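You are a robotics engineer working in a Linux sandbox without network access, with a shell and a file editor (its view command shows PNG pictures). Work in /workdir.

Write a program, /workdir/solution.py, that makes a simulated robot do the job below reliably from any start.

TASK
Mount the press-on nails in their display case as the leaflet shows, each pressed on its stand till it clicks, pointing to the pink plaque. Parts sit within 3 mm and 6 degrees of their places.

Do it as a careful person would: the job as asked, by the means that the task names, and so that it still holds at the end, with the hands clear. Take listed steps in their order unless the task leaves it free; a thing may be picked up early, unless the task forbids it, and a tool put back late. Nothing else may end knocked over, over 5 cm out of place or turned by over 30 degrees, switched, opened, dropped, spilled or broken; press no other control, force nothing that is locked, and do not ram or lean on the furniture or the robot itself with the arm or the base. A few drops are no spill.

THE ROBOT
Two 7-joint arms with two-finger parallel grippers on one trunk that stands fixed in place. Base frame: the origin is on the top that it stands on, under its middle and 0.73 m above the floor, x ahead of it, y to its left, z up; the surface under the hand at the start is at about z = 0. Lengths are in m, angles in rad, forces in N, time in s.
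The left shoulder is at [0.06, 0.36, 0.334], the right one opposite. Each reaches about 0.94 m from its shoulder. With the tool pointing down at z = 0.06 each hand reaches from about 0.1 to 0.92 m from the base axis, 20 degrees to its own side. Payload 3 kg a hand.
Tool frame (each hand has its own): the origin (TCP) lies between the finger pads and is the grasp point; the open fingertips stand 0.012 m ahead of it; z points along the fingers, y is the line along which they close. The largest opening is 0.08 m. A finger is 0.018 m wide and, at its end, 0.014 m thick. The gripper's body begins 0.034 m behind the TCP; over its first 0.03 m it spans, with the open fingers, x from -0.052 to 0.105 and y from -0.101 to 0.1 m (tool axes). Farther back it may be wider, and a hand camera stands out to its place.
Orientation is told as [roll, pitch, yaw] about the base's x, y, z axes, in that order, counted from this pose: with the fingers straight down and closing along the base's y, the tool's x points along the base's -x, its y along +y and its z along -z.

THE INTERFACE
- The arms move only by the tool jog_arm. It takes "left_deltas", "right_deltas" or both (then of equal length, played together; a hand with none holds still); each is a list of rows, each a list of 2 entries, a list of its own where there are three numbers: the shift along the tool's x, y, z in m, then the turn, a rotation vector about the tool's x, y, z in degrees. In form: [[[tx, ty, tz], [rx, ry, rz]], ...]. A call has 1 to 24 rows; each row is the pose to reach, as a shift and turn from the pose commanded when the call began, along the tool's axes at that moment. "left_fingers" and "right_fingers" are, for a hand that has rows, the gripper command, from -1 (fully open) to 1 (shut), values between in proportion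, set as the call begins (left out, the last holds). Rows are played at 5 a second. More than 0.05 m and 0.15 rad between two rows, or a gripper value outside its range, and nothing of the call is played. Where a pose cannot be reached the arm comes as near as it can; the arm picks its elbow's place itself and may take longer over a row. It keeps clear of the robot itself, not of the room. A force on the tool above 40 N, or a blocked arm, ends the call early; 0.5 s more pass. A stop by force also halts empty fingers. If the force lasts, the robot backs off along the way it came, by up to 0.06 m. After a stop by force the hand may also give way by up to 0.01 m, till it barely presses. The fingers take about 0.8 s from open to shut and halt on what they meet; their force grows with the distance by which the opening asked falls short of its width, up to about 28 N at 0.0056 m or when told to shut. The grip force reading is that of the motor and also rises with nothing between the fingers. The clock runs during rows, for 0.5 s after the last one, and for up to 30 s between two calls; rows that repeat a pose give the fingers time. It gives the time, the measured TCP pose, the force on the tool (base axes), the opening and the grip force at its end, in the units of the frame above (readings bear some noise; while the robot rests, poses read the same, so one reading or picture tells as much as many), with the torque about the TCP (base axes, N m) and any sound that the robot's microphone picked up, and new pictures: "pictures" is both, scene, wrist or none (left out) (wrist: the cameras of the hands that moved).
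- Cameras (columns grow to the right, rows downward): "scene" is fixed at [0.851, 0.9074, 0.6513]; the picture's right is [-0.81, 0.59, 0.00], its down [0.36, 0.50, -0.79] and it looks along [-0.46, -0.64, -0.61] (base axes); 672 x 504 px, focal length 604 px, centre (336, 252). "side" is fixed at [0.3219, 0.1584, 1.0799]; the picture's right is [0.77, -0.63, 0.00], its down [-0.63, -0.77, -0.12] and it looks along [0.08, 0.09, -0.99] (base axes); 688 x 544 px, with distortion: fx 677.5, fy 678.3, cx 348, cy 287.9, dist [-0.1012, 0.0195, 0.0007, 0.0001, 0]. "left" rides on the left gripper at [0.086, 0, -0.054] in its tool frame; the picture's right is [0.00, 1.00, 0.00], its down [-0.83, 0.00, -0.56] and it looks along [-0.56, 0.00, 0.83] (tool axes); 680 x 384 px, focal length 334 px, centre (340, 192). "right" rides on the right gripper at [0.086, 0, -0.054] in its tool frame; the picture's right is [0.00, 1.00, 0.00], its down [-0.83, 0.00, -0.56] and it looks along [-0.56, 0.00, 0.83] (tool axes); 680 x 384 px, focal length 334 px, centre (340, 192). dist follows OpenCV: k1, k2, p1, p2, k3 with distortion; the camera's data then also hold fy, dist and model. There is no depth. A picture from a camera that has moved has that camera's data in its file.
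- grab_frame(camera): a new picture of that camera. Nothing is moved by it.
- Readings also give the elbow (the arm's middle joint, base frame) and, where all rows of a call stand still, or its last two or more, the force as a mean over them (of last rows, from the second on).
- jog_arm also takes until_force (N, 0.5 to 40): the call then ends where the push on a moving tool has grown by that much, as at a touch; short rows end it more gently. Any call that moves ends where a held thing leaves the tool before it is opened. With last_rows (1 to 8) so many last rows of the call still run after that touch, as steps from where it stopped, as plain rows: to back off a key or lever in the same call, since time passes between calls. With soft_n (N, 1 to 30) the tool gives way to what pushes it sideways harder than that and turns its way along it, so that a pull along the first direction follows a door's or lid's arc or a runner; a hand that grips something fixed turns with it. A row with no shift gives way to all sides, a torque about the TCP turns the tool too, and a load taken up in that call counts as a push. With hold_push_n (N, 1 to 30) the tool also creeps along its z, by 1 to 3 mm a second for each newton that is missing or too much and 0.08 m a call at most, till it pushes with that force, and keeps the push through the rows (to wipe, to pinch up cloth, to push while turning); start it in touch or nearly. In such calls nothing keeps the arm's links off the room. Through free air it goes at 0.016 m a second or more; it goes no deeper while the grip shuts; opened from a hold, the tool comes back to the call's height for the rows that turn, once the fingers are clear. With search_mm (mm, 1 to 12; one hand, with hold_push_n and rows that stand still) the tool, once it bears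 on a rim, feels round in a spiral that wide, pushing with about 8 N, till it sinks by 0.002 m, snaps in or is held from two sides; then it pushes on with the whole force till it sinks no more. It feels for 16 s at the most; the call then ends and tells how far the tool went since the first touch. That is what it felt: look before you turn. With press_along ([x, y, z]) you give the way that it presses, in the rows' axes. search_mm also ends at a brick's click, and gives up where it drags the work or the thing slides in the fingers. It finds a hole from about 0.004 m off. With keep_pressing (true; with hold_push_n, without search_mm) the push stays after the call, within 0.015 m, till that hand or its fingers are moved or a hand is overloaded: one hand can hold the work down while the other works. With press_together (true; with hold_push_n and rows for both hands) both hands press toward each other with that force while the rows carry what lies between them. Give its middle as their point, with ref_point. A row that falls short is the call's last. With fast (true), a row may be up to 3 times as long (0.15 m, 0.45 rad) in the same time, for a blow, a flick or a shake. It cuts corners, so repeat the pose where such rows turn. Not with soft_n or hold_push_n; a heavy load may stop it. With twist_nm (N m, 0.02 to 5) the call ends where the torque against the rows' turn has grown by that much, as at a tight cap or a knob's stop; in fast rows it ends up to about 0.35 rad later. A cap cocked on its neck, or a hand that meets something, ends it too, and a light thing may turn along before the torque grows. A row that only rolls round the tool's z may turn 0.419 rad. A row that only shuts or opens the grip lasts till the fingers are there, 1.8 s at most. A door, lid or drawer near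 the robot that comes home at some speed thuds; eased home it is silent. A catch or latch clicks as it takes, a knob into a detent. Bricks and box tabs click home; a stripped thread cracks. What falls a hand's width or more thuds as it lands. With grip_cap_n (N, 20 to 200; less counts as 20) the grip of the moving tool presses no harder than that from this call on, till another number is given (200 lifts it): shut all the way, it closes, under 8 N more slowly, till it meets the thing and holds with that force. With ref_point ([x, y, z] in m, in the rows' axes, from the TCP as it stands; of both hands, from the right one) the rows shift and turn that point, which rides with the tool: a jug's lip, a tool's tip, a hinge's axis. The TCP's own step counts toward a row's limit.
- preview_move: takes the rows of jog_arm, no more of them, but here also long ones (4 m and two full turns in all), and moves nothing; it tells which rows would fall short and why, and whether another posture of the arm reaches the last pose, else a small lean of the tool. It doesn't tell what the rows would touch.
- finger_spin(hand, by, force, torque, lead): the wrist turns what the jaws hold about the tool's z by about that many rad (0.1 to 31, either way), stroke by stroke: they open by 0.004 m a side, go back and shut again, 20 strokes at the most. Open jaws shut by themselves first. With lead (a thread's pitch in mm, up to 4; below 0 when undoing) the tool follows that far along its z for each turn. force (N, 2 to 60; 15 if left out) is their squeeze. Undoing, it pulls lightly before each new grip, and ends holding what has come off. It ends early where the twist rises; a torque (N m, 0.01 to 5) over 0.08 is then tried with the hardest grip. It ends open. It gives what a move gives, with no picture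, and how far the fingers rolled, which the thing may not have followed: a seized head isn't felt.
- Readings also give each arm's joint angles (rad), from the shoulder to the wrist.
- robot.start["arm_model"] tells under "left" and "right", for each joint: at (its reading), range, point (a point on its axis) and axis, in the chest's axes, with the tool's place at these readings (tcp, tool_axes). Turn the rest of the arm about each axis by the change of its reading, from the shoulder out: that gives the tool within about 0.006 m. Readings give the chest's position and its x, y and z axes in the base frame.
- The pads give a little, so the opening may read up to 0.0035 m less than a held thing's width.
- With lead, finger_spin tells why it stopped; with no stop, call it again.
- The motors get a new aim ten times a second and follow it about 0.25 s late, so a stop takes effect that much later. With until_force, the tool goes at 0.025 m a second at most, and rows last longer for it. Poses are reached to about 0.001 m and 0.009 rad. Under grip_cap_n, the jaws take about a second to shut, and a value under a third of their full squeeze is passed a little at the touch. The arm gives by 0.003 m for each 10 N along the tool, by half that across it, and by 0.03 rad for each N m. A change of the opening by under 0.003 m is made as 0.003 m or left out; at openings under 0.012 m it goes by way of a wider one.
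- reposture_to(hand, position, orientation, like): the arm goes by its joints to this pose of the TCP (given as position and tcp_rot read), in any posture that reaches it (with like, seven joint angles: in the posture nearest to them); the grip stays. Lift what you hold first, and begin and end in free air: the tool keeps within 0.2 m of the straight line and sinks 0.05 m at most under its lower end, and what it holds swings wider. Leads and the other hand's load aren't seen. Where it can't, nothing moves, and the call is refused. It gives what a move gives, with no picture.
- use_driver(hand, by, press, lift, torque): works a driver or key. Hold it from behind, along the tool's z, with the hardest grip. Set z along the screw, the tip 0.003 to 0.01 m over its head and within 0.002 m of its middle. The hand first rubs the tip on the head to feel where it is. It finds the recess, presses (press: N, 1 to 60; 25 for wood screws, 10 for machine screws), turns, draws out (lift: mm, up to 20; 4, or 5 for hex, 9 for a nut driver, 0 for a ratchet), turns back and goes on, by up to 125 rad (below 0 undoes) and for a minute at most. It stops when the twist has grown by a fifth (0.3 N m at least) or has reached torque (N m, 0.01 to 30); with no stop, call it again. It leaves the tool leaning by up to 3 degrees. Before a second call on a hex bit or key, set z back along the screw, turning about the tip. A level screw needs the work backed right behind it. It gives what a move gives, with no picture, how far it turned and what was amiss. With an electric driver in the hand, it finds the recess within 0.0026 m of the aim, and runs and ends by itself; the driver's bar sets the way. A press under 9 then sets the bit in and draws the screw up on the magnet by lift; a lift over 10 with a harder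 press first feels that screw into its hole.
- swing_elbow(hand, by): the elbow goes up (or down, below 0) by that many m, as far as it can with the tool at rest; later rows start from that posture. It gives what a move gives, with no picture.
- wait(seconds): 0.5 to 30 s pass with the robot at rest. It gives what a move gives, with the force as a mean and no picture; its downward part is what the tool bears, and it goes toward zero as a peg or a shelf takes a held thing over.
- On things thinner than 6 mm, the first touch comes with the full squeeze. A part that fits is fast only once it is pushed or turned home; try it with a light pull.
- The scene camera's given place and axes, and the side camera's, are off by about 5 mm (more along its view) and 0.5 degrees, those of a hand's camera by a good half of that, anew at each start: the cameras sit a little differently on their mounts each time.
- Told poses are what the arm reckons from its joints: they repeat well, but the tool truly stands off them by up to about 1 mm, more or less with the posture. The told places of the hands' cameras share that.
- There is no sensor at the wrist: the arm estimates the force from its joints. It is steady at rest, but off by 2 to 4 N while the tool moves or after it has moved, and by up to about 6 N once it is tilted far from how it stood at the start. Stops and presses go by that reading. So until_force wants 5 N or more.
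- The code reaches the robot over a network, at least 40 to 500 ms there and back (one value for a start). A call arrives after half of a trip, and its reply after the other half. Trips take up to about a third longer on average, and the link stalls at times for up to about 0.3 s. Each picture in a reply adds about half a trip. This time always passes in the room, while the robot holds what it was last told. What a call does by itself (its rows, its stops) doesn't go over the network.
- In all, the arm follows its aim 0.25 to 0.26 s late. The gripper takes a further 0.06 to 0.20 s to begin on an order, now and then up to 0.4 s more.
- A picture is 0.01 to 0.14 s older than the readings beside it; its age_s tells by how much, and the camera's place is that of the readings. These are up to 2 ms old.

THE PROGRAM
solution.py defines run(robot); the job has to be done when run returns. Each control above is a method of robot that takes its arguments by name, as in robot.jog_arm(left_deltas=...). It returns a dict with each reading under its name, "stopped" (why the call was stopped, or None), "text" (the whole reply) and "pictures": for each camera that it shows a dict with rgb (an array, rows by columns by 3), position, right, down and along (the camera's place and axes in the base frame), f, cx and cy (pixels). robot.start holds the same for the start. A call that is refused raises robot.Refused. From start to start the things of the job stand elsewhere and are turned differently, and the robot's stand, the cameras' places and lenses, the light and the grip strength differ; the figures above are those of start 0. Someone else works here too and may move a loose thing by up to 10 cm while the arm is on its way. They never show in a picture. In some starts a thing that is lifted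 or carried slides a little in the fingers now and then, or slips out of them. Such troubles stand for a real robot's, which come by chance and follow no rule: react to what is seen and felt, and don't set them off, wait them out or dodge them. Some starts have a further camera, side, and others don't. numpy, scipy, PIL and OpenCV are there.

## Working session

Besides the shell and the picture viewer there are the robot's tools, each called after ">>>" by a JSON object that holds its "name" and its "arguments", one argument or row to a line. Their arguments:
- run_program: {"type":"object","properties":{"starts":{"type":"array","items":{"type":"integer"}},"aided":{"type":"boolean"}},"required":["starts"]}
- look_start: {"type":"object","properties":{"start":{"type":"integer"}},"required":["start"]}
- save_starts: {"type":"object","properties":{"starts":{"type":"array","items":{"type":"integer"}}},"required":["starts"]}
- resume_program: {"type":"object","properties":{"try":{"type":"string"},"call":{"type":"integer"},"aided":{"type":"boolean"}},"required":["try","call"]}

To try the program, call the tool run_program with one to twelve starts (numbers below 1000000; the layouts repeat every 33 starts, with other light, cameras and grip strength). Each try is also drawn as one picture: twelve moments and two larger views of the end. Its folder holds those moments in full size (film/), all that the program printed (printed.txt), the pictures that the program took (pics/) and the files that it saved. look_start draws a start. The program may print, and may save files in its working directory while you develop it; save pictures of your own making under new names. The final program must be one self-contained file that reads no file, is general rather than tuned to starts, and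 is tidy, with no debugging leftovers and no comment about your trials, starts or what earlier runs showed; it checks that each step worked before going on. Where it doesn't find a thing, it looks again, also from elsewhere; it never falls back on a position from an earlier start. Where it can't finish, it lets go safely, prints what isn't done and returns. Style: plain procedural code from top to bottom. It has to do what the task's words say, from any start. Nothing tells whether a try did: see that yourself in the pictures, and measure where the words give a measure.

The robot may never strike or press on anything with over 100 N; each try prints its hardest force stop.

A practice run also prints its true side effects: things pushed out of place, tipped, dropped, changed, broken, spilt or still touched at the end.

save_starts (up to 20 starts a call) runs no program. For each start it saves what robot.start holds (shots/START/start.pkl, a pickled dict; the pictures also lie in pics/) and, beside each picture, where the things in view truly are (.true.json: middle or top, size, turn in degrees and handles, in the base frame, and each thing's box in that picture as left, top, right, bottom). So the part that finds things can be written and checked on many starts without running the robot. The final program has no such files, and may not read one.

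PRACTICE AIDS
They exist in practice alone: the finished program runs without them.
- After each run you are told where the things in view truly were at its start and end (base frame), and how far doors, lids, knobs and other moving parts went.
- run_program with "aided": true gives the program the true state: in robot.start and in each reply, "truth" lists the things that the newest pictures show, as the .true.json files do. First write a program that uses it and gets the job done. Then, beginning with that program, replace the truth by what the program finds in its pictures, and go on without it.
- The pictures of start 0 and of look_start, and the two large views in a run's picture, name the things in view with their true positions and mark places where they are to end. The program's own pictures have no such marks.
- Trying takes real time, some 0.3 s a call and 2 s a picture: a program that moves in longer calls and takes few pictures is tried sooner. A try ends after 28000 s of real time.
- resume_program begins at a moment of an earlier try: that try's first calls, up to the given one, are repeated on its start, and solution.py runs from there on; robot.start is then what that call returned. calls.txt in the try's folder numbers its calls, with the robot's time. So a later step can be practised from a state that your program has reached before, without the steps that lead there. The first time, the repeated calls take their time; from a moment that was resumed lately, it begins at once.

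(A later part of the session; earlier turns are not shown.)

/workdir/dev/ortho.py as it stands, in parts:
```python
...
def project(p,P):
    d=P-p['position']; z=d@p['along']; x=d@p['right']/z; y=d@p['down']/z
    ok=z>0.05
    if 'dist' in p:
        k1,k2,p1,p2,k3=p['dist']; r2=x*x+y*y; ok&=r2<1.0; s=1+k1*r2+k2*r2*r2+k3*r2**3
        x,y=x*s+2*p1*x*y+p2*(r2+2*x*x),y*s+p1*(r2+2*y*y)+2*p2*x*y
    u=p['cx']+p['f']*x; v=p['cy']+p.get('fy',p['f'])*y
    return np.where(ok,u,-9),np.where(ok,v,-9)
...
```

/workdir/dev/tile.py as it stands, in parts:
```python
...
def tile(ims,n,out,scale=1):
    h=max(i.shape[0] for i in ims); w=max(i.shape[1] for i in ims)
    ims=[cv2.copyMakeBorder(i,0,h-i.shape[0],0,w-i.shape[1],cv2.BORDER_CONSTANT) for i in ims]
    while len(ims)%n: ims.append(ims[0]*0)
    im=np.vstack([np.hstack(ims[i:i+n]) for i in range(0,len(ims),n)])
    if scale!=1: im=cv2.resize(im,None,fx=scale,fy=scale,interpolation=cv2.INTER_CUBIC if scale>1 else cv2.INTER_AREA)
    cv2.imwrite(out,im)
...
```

```bash
cd /workdir && cat dev/summ.txt | head -120; cat dev/tile.py dev/zoom.py; cat solution.py | head -150
```

```text
== 0 ['scene', 'right', 'left', 'side'] [0.4686, 0.4883, 0.351] [0.5518, 0.0947, 0.3094] [0.851  0.9074 0.6513]
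   blue nail tip [0.029, 0.176, 0.03] [0.015, 0.028, 0.006] -137.0 0 
   clear cover [0.47, 0.231, 0.034] [0.21, 0.054, 0.068] -138.0 0 
   green nail tip [0.059, 0.204, 0.031] [0.014, 0.028, 0.006] -137.0 0 
   leaflet [0.703, 0.091, 0.133] [0.42, 0.193, 0.265] -146.0 0 
   nail display base [0.269, 0.308, 0.011] [0.226, 0.07, 0.021] -54.0 0 
   nail stand [0.359, 0.427, 0.023] [0.022, 0.022, 0.046] 34.0 0 
   nail stand [0.391, 0.106, 0.023] [0.022, 0.022, 0.046] -98.0 0 
   nail stand [0.462, 0.322, 0.023] [0.022, 0.022, 0.046] -122.0 0 
   nail stand [0.542, 0.377, 0.023] [0.022, 0.022, 0.046] -155.0 0 
   nail stand [0.61, 0.488, 0.023] [0.022, 0.022, 0.046] 155.0 0 
   purple nail tip [0.107, 0.12, 0.03] [0.015, 0.028, 0.006] 43.0 0 
   red nail tip [0.136, 0.153, 0.03] [0.018, 0.028, 0.006] -137.0 0 
   white nail tip [0.09, 0.229, 0.03] [0.016, 0.028, 0.006] 43.0 0 
== 1 ['scene', 'right', 'left', 'side'] [0.3869, 0.5722, 0.3071] [0.5532, 0.0868, 0.3074] [0.767  1.1492 0.952 ]
   blue nail tip [0.192, 0.08, 0.03] [0.015, 0.028, 0.006] -124.0 0 
   clear cover [0.403, 0.217, 0.034] [0.21, 0.054, 0.068] 45.0 0 
   green nail tip [0.215, 0.113, 0.031] [0.014, 0.028, 0.006] -124.0 0 
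   leaflet [0.594, -0.018, 0.133] [0.42, 0.193, 0.265] -136.0 0 
   nail display base [0.343, 0.293, 0.011] [0.226, 0.07, 0.021] -135.0 0 
   nail drying block [0.258, 0.084, 0.016] [0.124, 0.16, 0.032] -124.0 0 
   nail stand [0.32, 0.375, 0.023] [0.022, 0.022, 0.046] 130.0 0 
   nail stand [0.436, 0.111, 0.023] [0.022, 0.022, 0.046] -7.0 0 
   nail stand [0.454, 0.512, 0.023] [0.022, 0.022, 0.046] -73.0 0 
   nail stand [0.569, 0.359, 0.023] [0.022, 0.022, 0.046] 43.0 0 
   nail stand [0.592, 0.489, 0.023] [0.022, 0.022, 0.046] -49.0 0 
   purple nail tip [0.28, 0.042, 0.03] [0.015, 0.028, 0.006] 56.0 0 
   red nail tip [0.302, 0.08, 0.03] [0.018, 0.028, 0.006] -124.0 0 
   white nail tip [0.241, 0.144, 0.03] [0.016, 0.028, 0.006] 56.0 0 
== 2 ['scene', 'right', 'left', 'side'] [0.5523, -0.0924, 0.2852] [0.3666, -0.4681, 0.3306] [ 0.8619 -0.6053  0.6855]
   blue nail tip [0.373, -0.446, 0.03] [0.015, 0.028, 0.006] -45.0 0 
   clear cover [0.387, -0.061, 0.034] [0.21, 0.054, 0.068] -64.0 0 
   green nail tip [0.345, -0.418, 0.031] [0.014, 0.028, 0.006] -45.0 0 
   leaflet [0.566, 0.097, 0.133] [0.42, 0.193, 0.265] -50.0 0 
   nail display base [0.22, -0.239, 0.011] [0.226, 0.07, 0.021] 171.0 0 
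   nail drying block [0.381, -0.381, 0.016] [0.124, 0.16, 0.032] -45.0 0 
   nail stand [0.025, -0.202, 0.023] [0.022, 0.022, 0.046] -105.0 0 
   nail stand [0.097, -0.132, 0.023] [0.022, 0.022, 0.046] -11.0 0 
   nail stand [0.218, 0.028, 0.023] [0.022, 0.022, 0.046] -59.0 0 
   nail stand [0.246, -0.047, 0.023] [0.022, 0.022, 0.046] -117.0 0 
   nail stand [0.323, -0.148, 0.023] [0.022, 0.022, 0.046] 166.0 0 
   purple nail tip [0.426, -0.367, 0.03] [0.015, 0.028, 0.006] 135.0 0 
   red nail tip [0.393, -0.338, 0.03] [0.018, 0.028, 0.006] -45.0 0 
   white nail tip [0.319, -0.387, 0.03] [0.016, 0.028, 0.006] 135.0 0 
== 3 ['scene', 'right', 'left', 'side'] [0.342, 0.4375, 0.2786] [0.5561, 0.0594, 0.337] [0.6601 0.9267 0.6789]
   blue nail tip [0.167, -0.014, 0.03] [0.015, 0.028, 0.006] -151.0 0 
   clear cover [0.265, 0.145, 0.034] [0.21, 0.054, 0.068] 146.0 0 
   green nail tip [0.202, 0.005, 0.031] [0.014, 0.028, 0.006] -151.0 0 
   leaflet [0.649, 0.005, 0.133] [0.42, 0.193, 0.265] -136.0 0 
   nail display base [0.263, 0.443, 0.011] [0.226, 0.07, 0.021] 43.0 0 
   nail stand [0.42, -0.014, 0.023] [0.022, 0.022, 0.046] 147.0 0 
   nail stand [0.48, 0.279, 0.023] [0.022, 0.022, 0.046] 24.0 0 
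   nail stand [0.537, 0.266, 0.023] [0.022, 0.022, 0.046] -172.0 0 
   nail stand [0.586, 0.389, 0.023] [0.022, 0.022, 0.046] -71.0 0 
   nail stand [0.625, 0.204, 0.023] [0.022, 0.022, 0.046] 169.0 0 
   purple nail tip [0.228, -0.087, 0.03] [0.015, 0.028, 0.006] 29.0 0 
   red nail tip [0.265, -0.063, 0.03] [0.018, 0.028, 0.006] -151.0 0 
   white nail tip [0.239, 0.021, 0.03] [0.016, 0.028, 0.006] 29.0 0 
== 4 ['scene', 'right', 'left', 'side'] [0.4469, 0.5012, 0.3376] [0.5524, 0.0925, 0.3506] [1.2349 0.7576 0.922 ]
   blue nail tip [0.04, 0.145, 0.03] [0.015, 0.028, 0.006] -103.0 0 
   clear cover [0.538, 0.247, 0.034] [0.21, 0.054, 0.068] 25.0 0 
   green nail tip [0.049, 0.184, 0.031] [0.014, 0.028, 0.006] -103.0 0 
   leaflet [0.696, 0.098, 0.133] [0.42, 0.193, 0.265] -139.0 0 
   nail display base [0.256, 0.371, 0.011] [0.226, 0.07, 0.021] -159.0 0 
   nail stand [0.374, 0.538, 0.023] [0.022, 0.022, 0.046] 99.0 0 
   nail stand [0.397, 0.274, 0.023] [0.022, 0.022, 0.046] -176.0 0 
   nail stand [0.448, 0.463, 0.023] [0.022, 0.022, 0.046] 168.0 0 
   nail stand [0.466, 0.353, 0.023] [0.022, 0.022, 0.046] -157.0 0 
   nail stand [0.59, 0.503, 0.023] [0.022, 0.022, 0.046] 64.0 0 
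   purple nail tip [0.135, 0.141, 0.03] [0.015, 0.028, 0.006] 77.0 0 
   red nail tip [0.141, 0.185, 0.03] [0.018, 0.028, 0.006] -103.0 0 
   white nail tip [0.061, 0.222, 0.03] [0.016, 0.028, 0.006] 77.0 0 
== 5 ['scene', 'right', 'left', 'side'] [0.3677, 0.5155, 0.3058] [0.5791, 0.0481, 0.3067] [-0.7878 -0.4169  1.0774]
   blue nail tip [0.101, 0.11, 0.03] [0.015, 0.028, 0.006] -155.0 0 
   clear cover [0.47, 0.208, 0.034] [0.21, 0.054, 0.068] 179.0 0 
   green nail tip [0.137, 0.127, 0.031] [0.014, 0.028, 0.006] -155.0 0 
   leaflet [0.655, -0.022, 0.133] [0.42, 0.193, 0.265] -125.0 0 
   nail display base [0.29, 0.327, 0.011] [0.226, 0.07, 0.021] 79.0 0 
   nail stand [0.479, 0.4, 0.023] [0.022, 0.022, 0.046] -66.0 0 
   nail stand [0.51, 0.464, 0.023] [0.022, 0.022, 0.046] -155.0 0 
   nail stand [0.556, 0.316, 0.023] [0.022, 0.022, 0.046] -55.0 0 
   nail stand [0.626, 0.382, 0.023] [0.022, 0.022, 0.046] -57.0 0 
   nail stand [0.63, 0.248, 0.023] [0.022, 0.022, 0.046] 124.0 0 
   purple nail tip [0.157, 0.033, 0.03] [0.015, 0.028, 0.006] 25.0 0 
   red nail tip [0.195, 0.055, 0.03] [0.018, 0.028, 0.006] -155.0 0 
   white nail tip [0.175, 0.141, 0.03] [0.016, 0.028, 0.006] 25.0 0 
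== 6 ['scene', 'right', 'left', 'side'] [0.4596, 0.4903, 0.3054] [0.5505, 0.0035, 0.3056] [-0.1039 -0.2088  0.7096]
   blue nail tip [0.101, 0.126, 0.03] [0.015, 0.028, 0.006] -152.0 0 
   clear cover [0.442, 0.072, 0.034] [0.21, 0.054, 0.068] 72.0 0 
   green nail tip [0.136, 0.144, 0.031] [0.014, 0.028, 0.006] -152.0 0 
   leaflet [0.676, -0.018, 0.133] [0.42, 0.193, 0.265] -130.0 0 
   nail display base [0.305, 0.26, 0.011] [0.226, 0.07, 0.021] 169.0 0 
   nail stand [0.468, 0.329, 0.023] [0.022, 0.022, 0.046] -163.0 0 
   nail stand [0.511, 0.25, 0.023] [0.022, 0.022, 0.046] -122.0 0 
   nail stand [0.541, 0.522, 0.023] [0.022, 0.022, 0.046] 57.0 0 
   nail stand [0.55, 0.413, 0.023] [0.022, 0.022, 0.046] 163.0 0 
   nail stand [0.61, 0.282, 0.023] [0.022, 0.022, 0.046] 106.0 0 
   purple nail tip [0.16, 0.051, 0.03] [0.015, 0.028, 0.006] 28.0 0 
   red nail tip [0.197, 0.075, 0.03] [0.018, 0.028, 0.006] -152.0 0 
   white nail tip [0.173, 0.16, 0.03] [0.016, 0.028, 0.006] 28.0 0 
== 7 ['scene', 'right', 'left', 'side'] [0.4207, 0.4736, 0.3509] [0.5389, -0.0775, 0.3426] [-0.196  -0.1105  0.7735]
   blue nail tip [0.114, -0.047, 0.03] [0.015, 0.028, 0.006] -124.0 0 
   clear cover [0.486, 0.208, 0.034] [0.21, 0.054, 0.068] -137.0 0 
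   green nail tip [0.136, -0.014, 0.031] [0.014, 0.028, 0.006] -124.0 0 
   leaflet [0.627, -0.02, 0.133] [0.42, 0.193, 0.265] -134.0 0 
   nail display base [0.325, 0.171, 0.011] [0.226, 0.07, 0.021] -135.0 0 
   nail stand [0.238, 0.325, 0.023] [0.022, 0.022, 0.046] -152.0 0 
   nail stand [0.248, 0.221, 0.023] [0.022, 0.022, 0.046] 1.0 0 
   nail stand [0.273, 0.378, 0.023] [0.022, 0.022, 0.046] 35.0 0 
   nail stand [0.311, 0.024, 0.023] [0.022, 0.022, 0.046] 9.0 0 
   nail stand [0.449, 0.081, 0.023] [0.022, 0.022, 0.046] 114.0 0 
   purple nail tip [0.201, -0.085, 0.03] [0.015, 0.028, 0.006] 56.0 0 
   red nail tip [0.223, -0.046, 0.03] [0.018, 0.028, 0.006] -124.0 0 
   white nail tip [0.162, 0.017, 0.03] [0.016, 0.028, 0.006] 56.0 0 
== 8 ['scene', 'right', 'left', 'side'] [0.5745, -0.0863, 0.3351] [0.394, -0.5428, 0.2507] [-0.268   0.2859  1.0818]
   blue nail tip [0.563, -0.449, 0.03] [0.015, 0.028, 0.006] -36.0 0 
   clear cover [0.427, -0.158, 0.034] [0.21, 0.054, 0.068] -44.0 0 
   green nail tip [0.531, -0.425, 0.031] [0.014, 0.028, 0.006] -36.0 0 
   leaflet [0.588, 0.096, 0.133] [0.42, 0.193, 0.265] -42.0 0 
   nail display base [0.36, -0.245, 0.011] [0.226, 0.07, 0.021] 134.0 0 
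import cv2,numpy as np,glob,sys
def tile(ims,n,out,scale=1):
    h=max(i.shape[0] for i in ims); w=max(i.shape[1] for i in ims)
    ims=[cv2.copyMakeBorder(i,0,h-i.shape[0],0,w-i.shape[1],cv2.BORDER_CONSTANT) for i in ims]
    while len(ims)%n: ims.append(ims[0]*0)
    im=np.vstack([np.hstack(ims[i:i+n]) for i in range(0,len(ims),n)])
    if scale!=1: im=cv2.resize(im,None,fx=scale,fy=scale,interpolation=cv2.INTER_CUBIC if scale>1 else cv2.INTER_AREA)
    cv2.imwrite(out,im)
if __name__=='__main__':
    n=int(sys.argv[1]); sc=float(sys.argv[2])
    ims=[]
    for f in sys.argv[3:]:
        im=cv2.imread(f); cv2.putText(im,f.split('/')[-1][:-4],(5,15),0,.5,(0,255,255)); ims.append(im)
    tile(ims,n,'/workdir/dev/a.png',sc)
import cv2,sys,glob
from tile import tile
n=int(sys.argv[1]); sc=float(sys.argv[2])
ims=[]
for x in sys.argv[3:]:
    i=cv2.convertScaleAbs(cv2.imread(x)[234:384,260:420],alpha=1.5); cv2.putText(i,x.split('/')[-1][:3],(2,10),0,.3,(0,255,255)); ims.append(i)
tile(ims,n,'/workdir/dev/a.png',sc)
import numpy as np, cv2, pickle, math
from scipy.spatial.transform import Rotation as Rot
R0=np.diag([-1.,1,-1])
S={}
def rot_of(rpy): return Rot.from_euler('xyz',rpy).as_matrix()@R0
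def down(yaw,tilt=0.): return Rot.from_euler('z',yaw).as_matrix()@Rot.from_euler('y',-tilt).as_matrix()@R0
def pose(h): return np.array(S['r'][h+'_position']), rot_of(S['r'][h+'_tcp_rot'])
def init(robot):
    S['r']=dict(robot.start); S['cmd']={h:pose(h) for h in('left','right')}
def note(r):
    S['r']={**S['r'],**r}; return r
def show(tag,h):
    r=S['r']; extra=[l for l in r['text'].split('\n') if not l.startswith(('left','right','chest','time','stops so'))]
    print(tag,r['time'],r[h+'_position'],r[h+'_tcp_rot'],'F',r[h+'_wrist_force'],'w',r[h+'_width'],r[h+'_grasp_force'],extra)
def goto(robot,h,p,R,fingers=None,pics=None,step=0.045,hold=0,**kw):
    while True:
        p0,Rc=S['cmd'][h]
        d=Rc.T@(np.array(p)-p0); rv=Rot.from_matrix(Rc.T@R).as_rotvec()
        n=max(1,int(math.ceil(max(np.linalg.norm(d)/step,np.linalg.norm(rv)/0.14))))
        rows=[[list(map(float,d*k/n)),list(map(float,np.degrees(rv)*k/n))] for k in range(1,n+1)]
        rows+=[rows[-1]]*hold
        a={h+'_deltas':rows[:24]}
        if fingers is not None: a[h+'_fingers']=fingers
        if pics and len(rows)<=24: a['pictures']=pics
        r=note(robot.jog_arm(**a,**kw))
        l=rows[:24][-1]
        S['cmd'][h]=(p0+Rc@np.array(l[0]),Rc@Rot.from_rotvec(np.radians(l[1])).as_matrix())
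        if r['stopped'] or 'commanded pose is now' in r['text']: S['cmd'][h]=pose(h)
        if len(rows)<=24 or r['stopped']: return r
def settle(robot,h,p,R,n=2):
    for i in range(n):
        pm,Rm=pose(h); pc,Rc=S['cmd'][h]
        goto(robot,h,pc+np.array(p)-pm,R@Rm.T@Rc)
        pm,Rm=pose(h); print('  settle',np.round((pm-p)*1000,1),np.round(Rot.from_matrix(Rm@R.T).as_rotvec(),4))
def grip(robot,h,w,**kw):
    return goto(robot,h,*S['cmd'][h],fingers=float(np.clip(1-w/0.04,-1,1)),**kw)
def snap(robot,h,name):
    r=robot.grab_frame(camera=h)
    pickle.dump((r,S['r']),open(name+'.pkl','wb'))
    return r
CAM=np.array([.086,0,-.054]); ALONG=np.array([-.56,0,.8285])
def look(robot,h,target,R,dist,name,fingers=None):
    p=np.array(target)-R@(CAM+ALONG*dist)
    r=goto(robot,h,p,R,fingers=fingers)
    return snap(robot,h,name)
def tru(r,name):
    return [(t['centre'],t['yaw'],t['tilt']) for t in r.get('truth',[]) if name in t['name']]
def lateral(img):
    """quick: red nail centre column minus finger centre column"""
    im=img.astype(float)
    red=im[...,0]-np.maximum(im[...,1],im[...,2])*1.6
    m=(red>8)[280:380,290:390]
    w=m.sum(1); rows=np.where(w>=w.max()-2)[0]
    cs=[]
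    for r in rows:
        x=np.where(m[r])[0]; cs.append((x.min()+x.max())/2+290)
    g=im.mean(2)
    best=min((np.abs(np.interp(c+np.arange(45,85),np.arange(680),g[305:335].mean(0))-np.interp(c-np.arange(45,85),np.arange(680),g[305:335].mean(0))).mean(),c) for c in np.arange(315,365,.1))
    return np.mean(cs),best[1]
def nudge(robot,h,p,axis,tol=0.00015):
    for i in range(15):
        e=(p-pose(h)[0])@axis
        if abs(e)<tol: break
        pc,Rc=S['cmd'][h]
        goto(robot,h,pc+axis*e*0.6,Rc)
    print('nudged',i,round(e*1e3,2))
def lateral(img,col,r0=280):
    im=cv2.GaussianBlur(img.astype(np.float32),(0,0),0.7); R,G,B=im[...,0],im[...,1],im[...,2]
    g=im.mean(2)
    best=min((np.abs(np.interp(c+np.arange(45,85),np.arange(680),g[305:335].mean(0))-np.interp(c-np.arange(45,85),np.arange(680),g[305:335].mean(0))).mean(),c) for c in np.arange(315,365,.1))
    c0=int(best[1])-36
    sc={'red':R-1.6*np.maximum(G,B)-8,'blue':B-1.3*R-3,'green':G-1.3*R-2,'purple':B-1.5*G-3,'white':B-0.8*np.percentile(B[300:350,c0+19:c0+54],70)}[col]
    m=(sc>0)[r0:384,c0:c0+72]
    w=np.array([np.ptp(np.where(x)[0]) if x.any() else 0 for x in m]); rows=np.where(w>=w.max()-2)[0]
    cs=[]
    for r in rows:
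        x=np.where(m[r])[0]; cs.append((x.min()+x.max())/2+c0)
    return np.mean(cs),best[1]
class Logged:
    def __init__(s,r): s.r=r; s.start=r.start; s.Refused=r.Refused; s.n=0; s.f=open('log.txt','w')
    def __getattr__(s,name):
        def f(**kw):
            s.n+=1
            r=getattr(s.r,name)(**kw)
            a={k:(v if not k.endswith('deltas') else (len(v),np.round(v[-1],4).tolist())) for k,v in kw.items()}
            h='left' if 'left' in str(kw) else 'right'
            extra=[l for l in r['text'].split('\n') if not l.startswith(('left','right','chest','time','stops so'))]
            print(s.n,name,a,'->',r.get('time'),r.get(h+'_position'),r.get(h+'_tcp_rot'),'F',r.get(h+'_wrist_force'),r.get(h+'_width'),r.get(h+'_joint angles'),extra,[k for k in r if not k.startswith(('left','right','chest','time','text','stopped','truth','pictures'))],file=s.f,flush=True)
            return r
        return f
def run(robot):
    robot=Logged(robot); init(robot)
    h='right'
    T=robot.start['truth']
    def near(name,p):
        return min([t for t in S['r']['truth'] if name in t['name']],key=lambda t:np.linalg.norm(np.array(t['centre'])-p))
    def rel(name):
        p,R=pose(h); t=near(name,p)
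        ex=[l[:60] for l in S['r']['text'].split('\n') if not l.startswith(('left','right','chest','time','stops so'))]
        return '%s t%d w%.1f%s'%(np.round(R.T@(np.array(t['centre'])-p)*1e3).astype(int).tolist(),t['tilt'],S['r'][h+'_width']*1e3,ex or '')
    def tour(name,n,R):
        out=[rel(name)]
        for d in ([0,0,0.01],[0,0,0.04],[0,0,0.1],[0,-0.1,0.1],[-0.1,-0.15,0.12],[0,0,0.1],[0,0,0.02]):
            goto(robot,h,n+d,R); o=rel(name); out.append(o)
        print(name,S['r']['time'],out[0],[ (i,o) for i,o in enumerate(out) if i and (abs(np.array(eval(o.split(' t')[0]))-eval(out[i-1].split(' t')[0])).max()>1 or o.split(' t')[1].split()[0]!=out[i-1].split(' t')[1].split()[0] or "'" in o)])
    for rep in range(4):
        s=np.array(near('stand',[0.46,-0.385,0.02])['centre']); s[2]=0.028
        if near('stand',s)['tilt']>5: break
        R=down(0)
        goto(robot,h,s+[0,0,0.08],R,fingers=0.3); goto(robot,h,s,R); grip(robot,h,0,pics='wrist')
        tour('stand',s,R)
        goto(robot,h,s+[0,0,-0.003],R,until_force=6); grip(robot,h,0.028); goto(robot,h,s+[0,0,0.08],R,pics='wrist')
    for col in ('red','blue','white','purple','green'):
        t=[t for t in T if col in t['name']][0]
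        n=np.array([*t['centre'][:2],0.031]); Rn=down(np.radians((t['yaw']+180)%180-90)); y=Rn[:,1]
        goto(robot,h,n+[0,0,0.09],Rn,fingers=1-0.025/0.04,pics='wrist')
        n[:2]=near(col,n)['centre'][:2]
        goto(robot,h,n+[0,0,0.02],Rn)
        goto(robot,h,n*[1,1,0]+[0,0,0.038],Rn)
        r=snap(robot,h,'o'+col); c1,c2=lateral(r['pictures'][h]['rgb'],col); off=(c1-c2)/333.5*0.1
        p=pose(h)[0]+y*off
        goto(robot,h,n+y*((p-n)@y),Rn)
        nudge(robot,h,p,y,0.0003)
        grip(robot,h,0,pics='wrist')
        tour(col,n,Rn)
        goto(robot,h,n+[0,0,0.1],Rn,pics='wrist'); goto(robot,h,[0.5,-0.5,0.1],Rn); goto(robot,h,[0.5,-0.5,0.013],Rn); grip(robot,h,0.025); goto(robot,h,[0.5,-0.5,0.12],Rn)
        print('  laid',near(col,[0,0,0])['tilt'])
```

View /workdir/dev/lay.png

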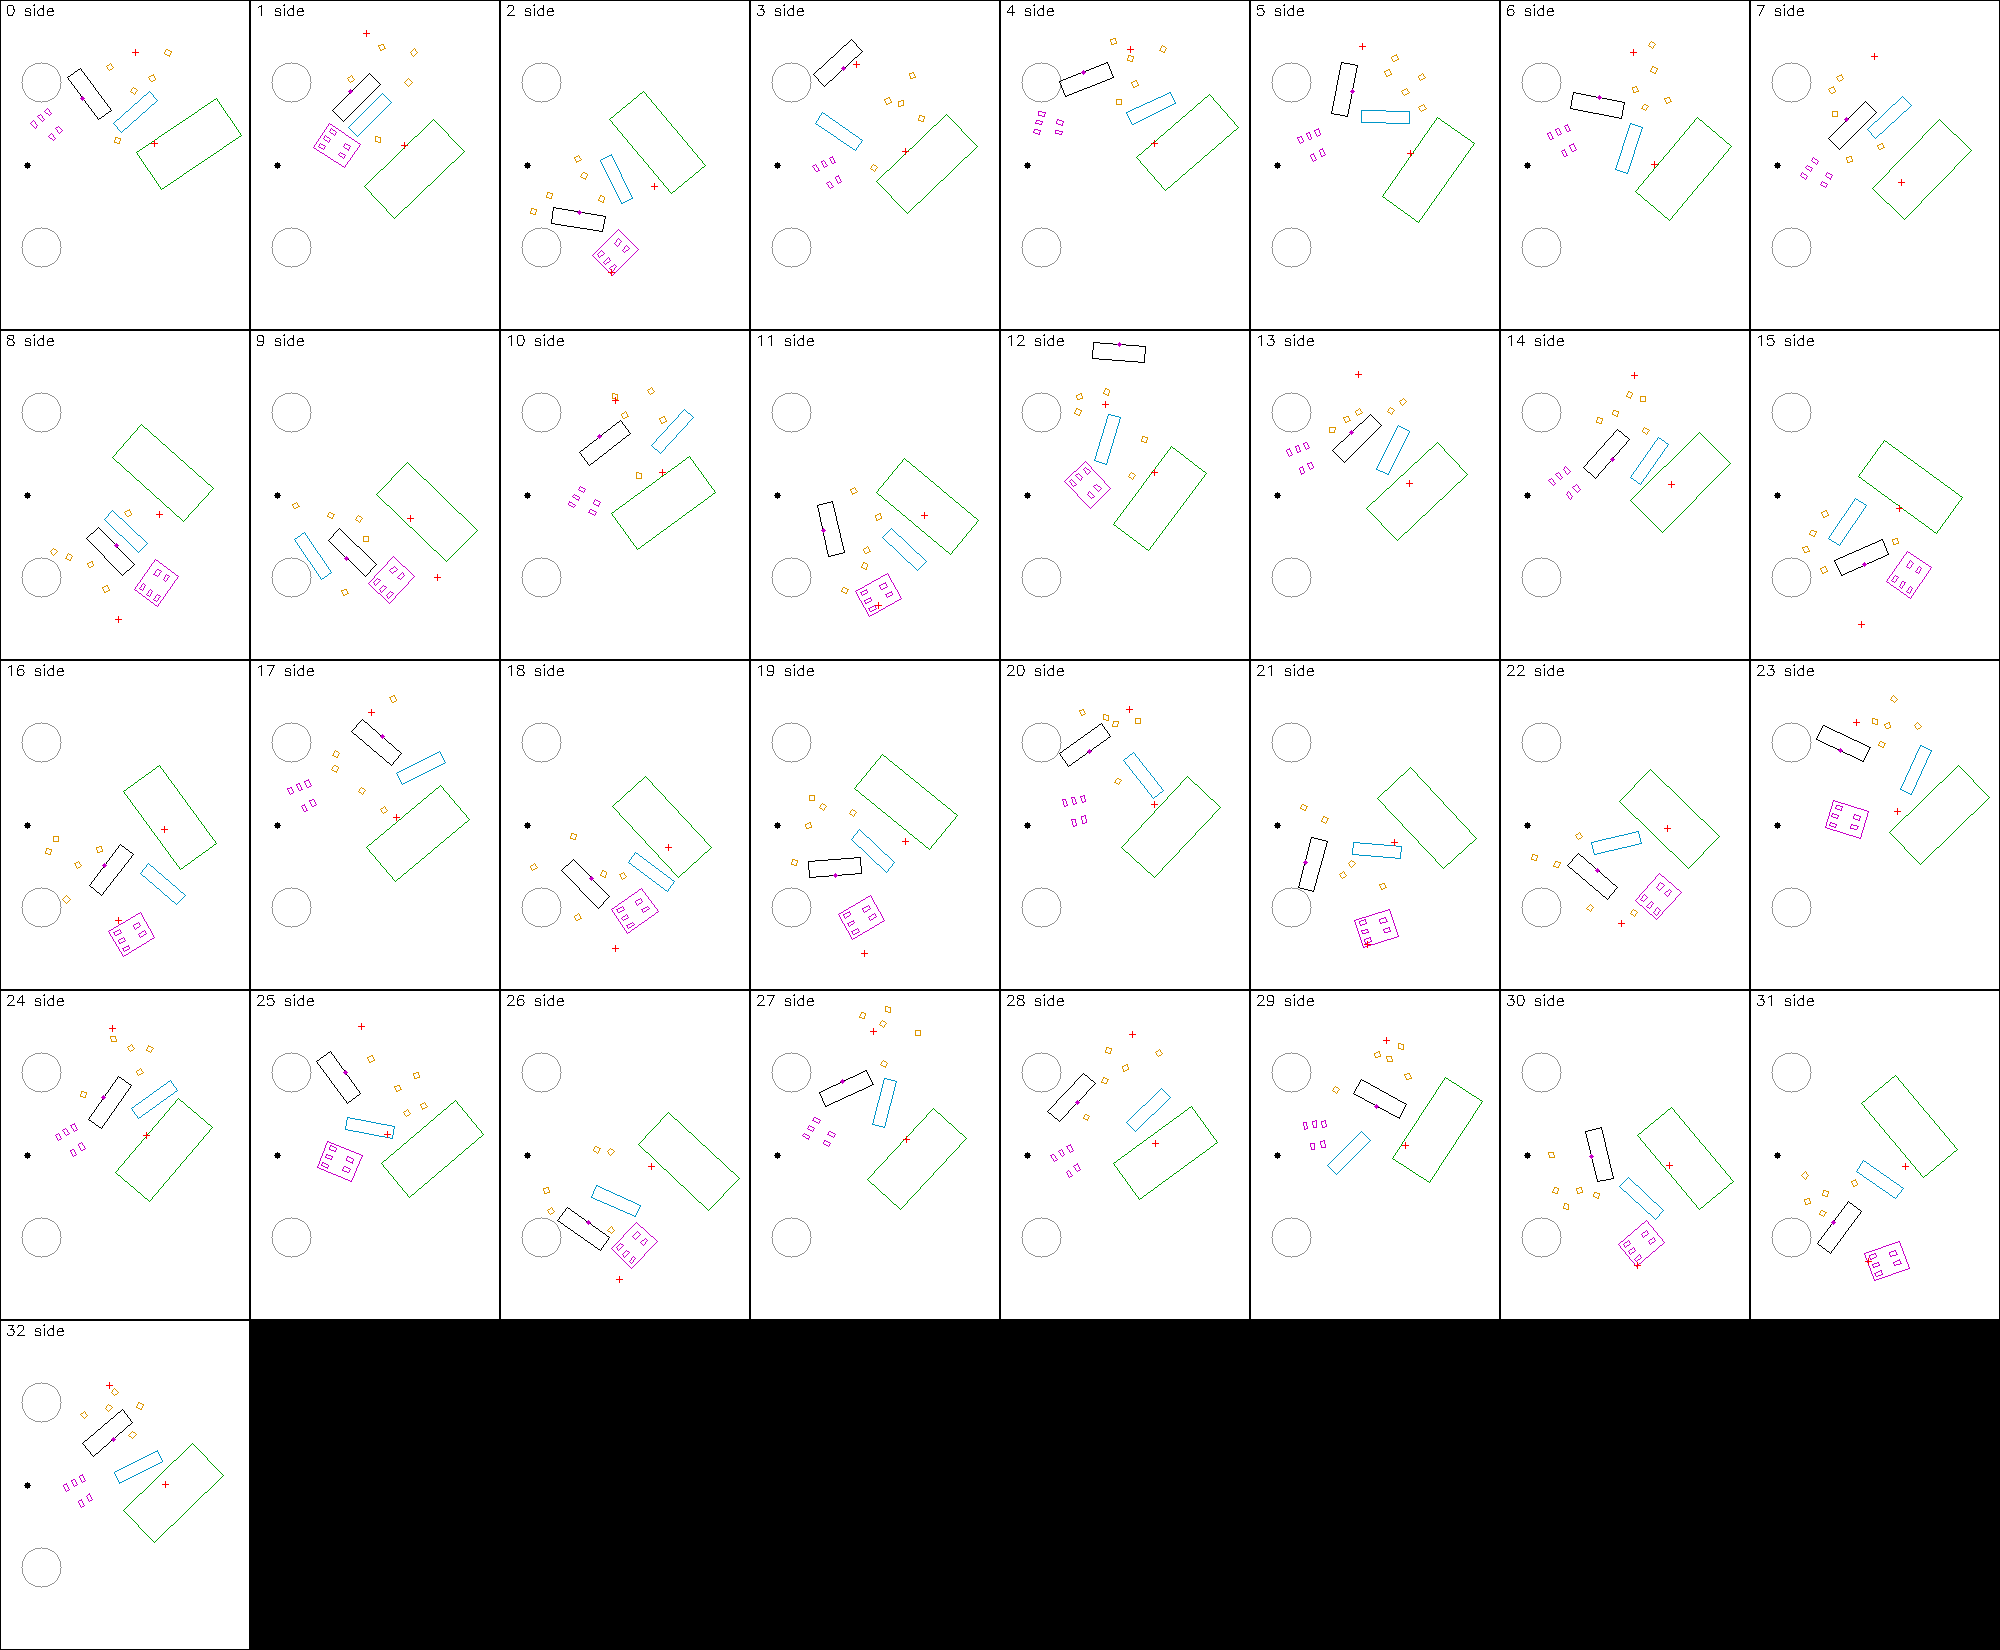

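```bash
cd /workdir && ls runs; ls runs/005_start10/pics | head -50; python3 dev/tile.py 2 1 start0/pics/000_scene.png start0/pics/000_side.png start0/pics/000_left.png start0/pics/000_right.png
```

```text
003_start9
004_start4
005_start10
006_start10
007_start10
008_start10
009_start10
010_start10
011_start10
012_start10
013_start10
014_start10
015_start10
016_start10
017_start121
017_start154
017_start187
017_start22
017_start55
017_start88
000_left.json
000_left.png
000_right.json
000_right.png
000_scene.json
000_scene.png
000_side.json
000_side.png
003_left.json
003_left.png
006_left.json
006_left.png
008_left.json
008_left.png
010_left.json
010_left.png
013_left.json
013_left.png
015_left.json
015_left.png
018_left.json
018_left.png
020_left.json
020_left.png
024_left.json
024_left.png
027_left.json
027_left.png
```

View /workdir/dev/a.png

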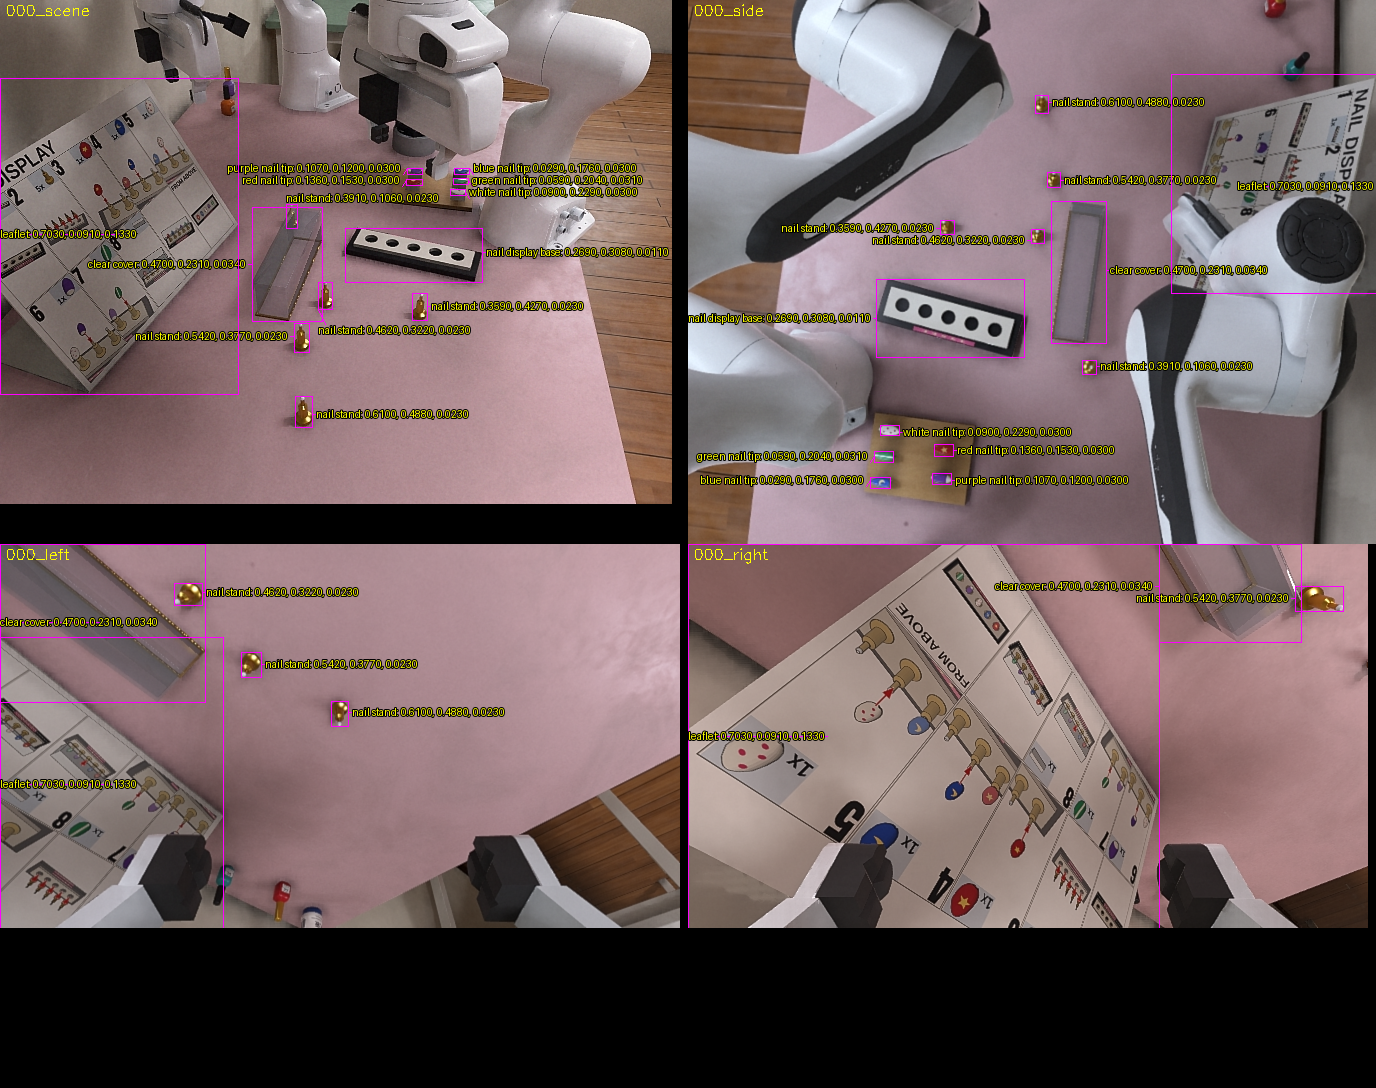

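```bash
cd /workdir && cat > dev/k1.py <<'EOF'
import math
import numpy as np
SIDE={'left':1,'right':-1}
LO=np.array([-2.862,-1.728,-2.862,0.105,-2.862,-0.576,-3.648]); HI=np.array([2.862,1.728,2.862,3.037,2.862,3.124,2.077])
UPPER=np.array([0.0825,0,0.316]); FORE=np.array([-0.0825,0,0.384]); WRIST=np.array([-0.088,0,0.2072])
def turn(axis,a):
    c,s=np.cos(a),np.sin(a); M=np.zeros(np.shape(a)+(3,3)); i,j=(axis+1)%3,(axis+2)%3
    M[...,axis,axis]=1; M[...,i,i]=c; M[...,j,j]=c; M[...,j,i]=s; M[...,i,j]=-s
    return M
def shoulder(hand): return np.array([0.06,0.36*SIDE[hand],0.334])
def frames(hand,q):
    q=np.asarray(q,float); R=[np.eye(3)]
    for i in range(7):
        R.append(R[-1]@(turn(1,q[...,i]) if i%2 else turn(2,-SIDE[hand]*q[...,i])))
    S=shoulder(hand)+0*R[1][...,0]; E=S+R[3]@UPPER; W=E+R[4]@FORE
    return list(zip([S,S,E,E,W,W,W+R[6]@WRIST],R[1:]))
def ik(hand,p,R,q7=np.arange(LO[6]+.05,HI[6],0.06)):
    m=-SIDE[hand]
    R6=R@turn(2,-m*q7); d=p-R6@WRIST-shoulder(hand)
    a,b=np.linalg.norm(UPPER),np.linalg.norm(FORE)
    with np.errstate(invalid='ignore'):
        q4=math.atan2(UPPER[0],UPPER[2])-math.atan2(FORE[0],FORE[2])+np.arccos(((d*d).sum(1)-a*a-b*b)/(2*a*b))
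        d4=turn(1,-q4)@UPPER+FORE; d6=np.einsum('nij,ni->nj',R6,d)
        s5=np.arcsin(-d6[:,1]/d4[:,0])
    out=[]
    for q5 in (s5,math.pi-s5):
        q6=np.arctan2(d4[:,0]*np.cos(q5),d4[:,2])-np.arctan2(d6[:,0],d6[:,2])
        R3=R6@turn(1,-q6)@turn(2,-q5)@turn(1,-q4)
        for s in (1,-1):
            q1=np.arctan2(s*R3[:,1,2],s*R3[:,0,2]); q2=s*np.arccos(np.clip(R3[:,2,2],-1,1)); q3=np.arctan2(s*R3[:,2,1],-s*R3[:,2,0])
            out.append(np.stack([m*q1,q2,m*q3,q4,m*q5,q6,q7],1))
    q=np.concatenate(out); mid=(LO+HI)/2
    q=(q-mid+math.pi)%(2*math.pi)-math.pi+mid
    return q[((q>LO)&(q<HI)).all(1)]
# link, x, y, z, radius
BALLS=np.array([[0,0,0.07,0,.06],[0,0,-0.07,0,.06],[0,0,0,-0.08,.065],
 [1,0,0,0.08,.07],[1,0,0,0.16,.06],[2,-.065,0,-.08,.06],[2,0,.05,0,.06],[2,0,-.05,0,.06],
 [3,-.05,0,.06,.06],[3,-.0825,0,.12,.058],[3,-.0825,0,.18,.058],
 [4,0,.06,-.15,.04],[4,0,.085,-.08,.035],[4,0,.08,0,.05],[4,0,0,0,.052],
 [5,-.045,0,0,.048],[5,-.088,0,-.035,.048],[5,-.088,0,.02,.048],[6,0,0,-.125,.046]]
 +[[6,0,y,-.072,.03] for y in (-.07,-.035,0,.035,.07)]
 +[[6,0,y,-.052,.018] for y in (-.083,-.055,-.028,0,.028,.055,.083)]
 +[[6,.05,0,-.09,.025],[6,.093,0,-.065,.028]])
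def balls(hand,q):
    F=frames(hand,q)
    return np.stack([F[int(b[0])][0]+F[int(b[0])][1]@b[1:4] for b in BALLS],-2)
if __name__=='__main__':
    rng=np.random.default_rng(0)
    for h in SIDE:
        for i in range(5):
            q=rng.uniform(LO,HI); q[3]=rng.uniform(.6,3); p,R=frames(h,q)[6]
            s=ik(h,p,R,np.array([q[6]])); print(len(s),np.abs(s-q).max(1).min().round(6),len(ik(h,p,R)))
EOF
python3 dev/k1.py
cat > dev/ov.py <<'EOF'
import sys,pickle,cv2,numpy as np
from k1 import *
from ortho import project
from tile import tile
ims=[]
for a in sys.argv[1:]:
    s,c=a.split(':'); st=pickle.load(open(f'/workdir/shots/{s}/start.pkl','rb')); p=st['pictures'][c]
    im=cv2.resize(p['rgb'][...,::-1].copy(),None,fx=1.4,fy=1.4,interpolation=cv2.INTER_CUBIC)
    for h in SIDE:
        B=balls(h,st[h+'_joint angles']); u,v=project(p,B); z=(B-p['position'])@p['along']
        for x,y,d,r in zip(u,v,z,BALLS[:,4]):
            if x!=-9: cv2.circle(im,(int(x*1.4),int(y*1.4)),int(r/d*p['f']*1.4),(0,255,0) if h=='left' else (255,0,0),1,cv2.LINE_AA)
    ims.append(im)
tile(ims,2,'/workdir/dev/a.png',1)
EOF
cd dev; python3 ov.py 0:scene 2:scene 4:scene 5:scene
```

```text
3 0.0 35
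1 0.0 76
2 0.0 183
4 0.0 49
1 0.0 83
2 0.0 128
2 0.0 188
4 0.0 54
2 0.0 224
1 0.0 34
```

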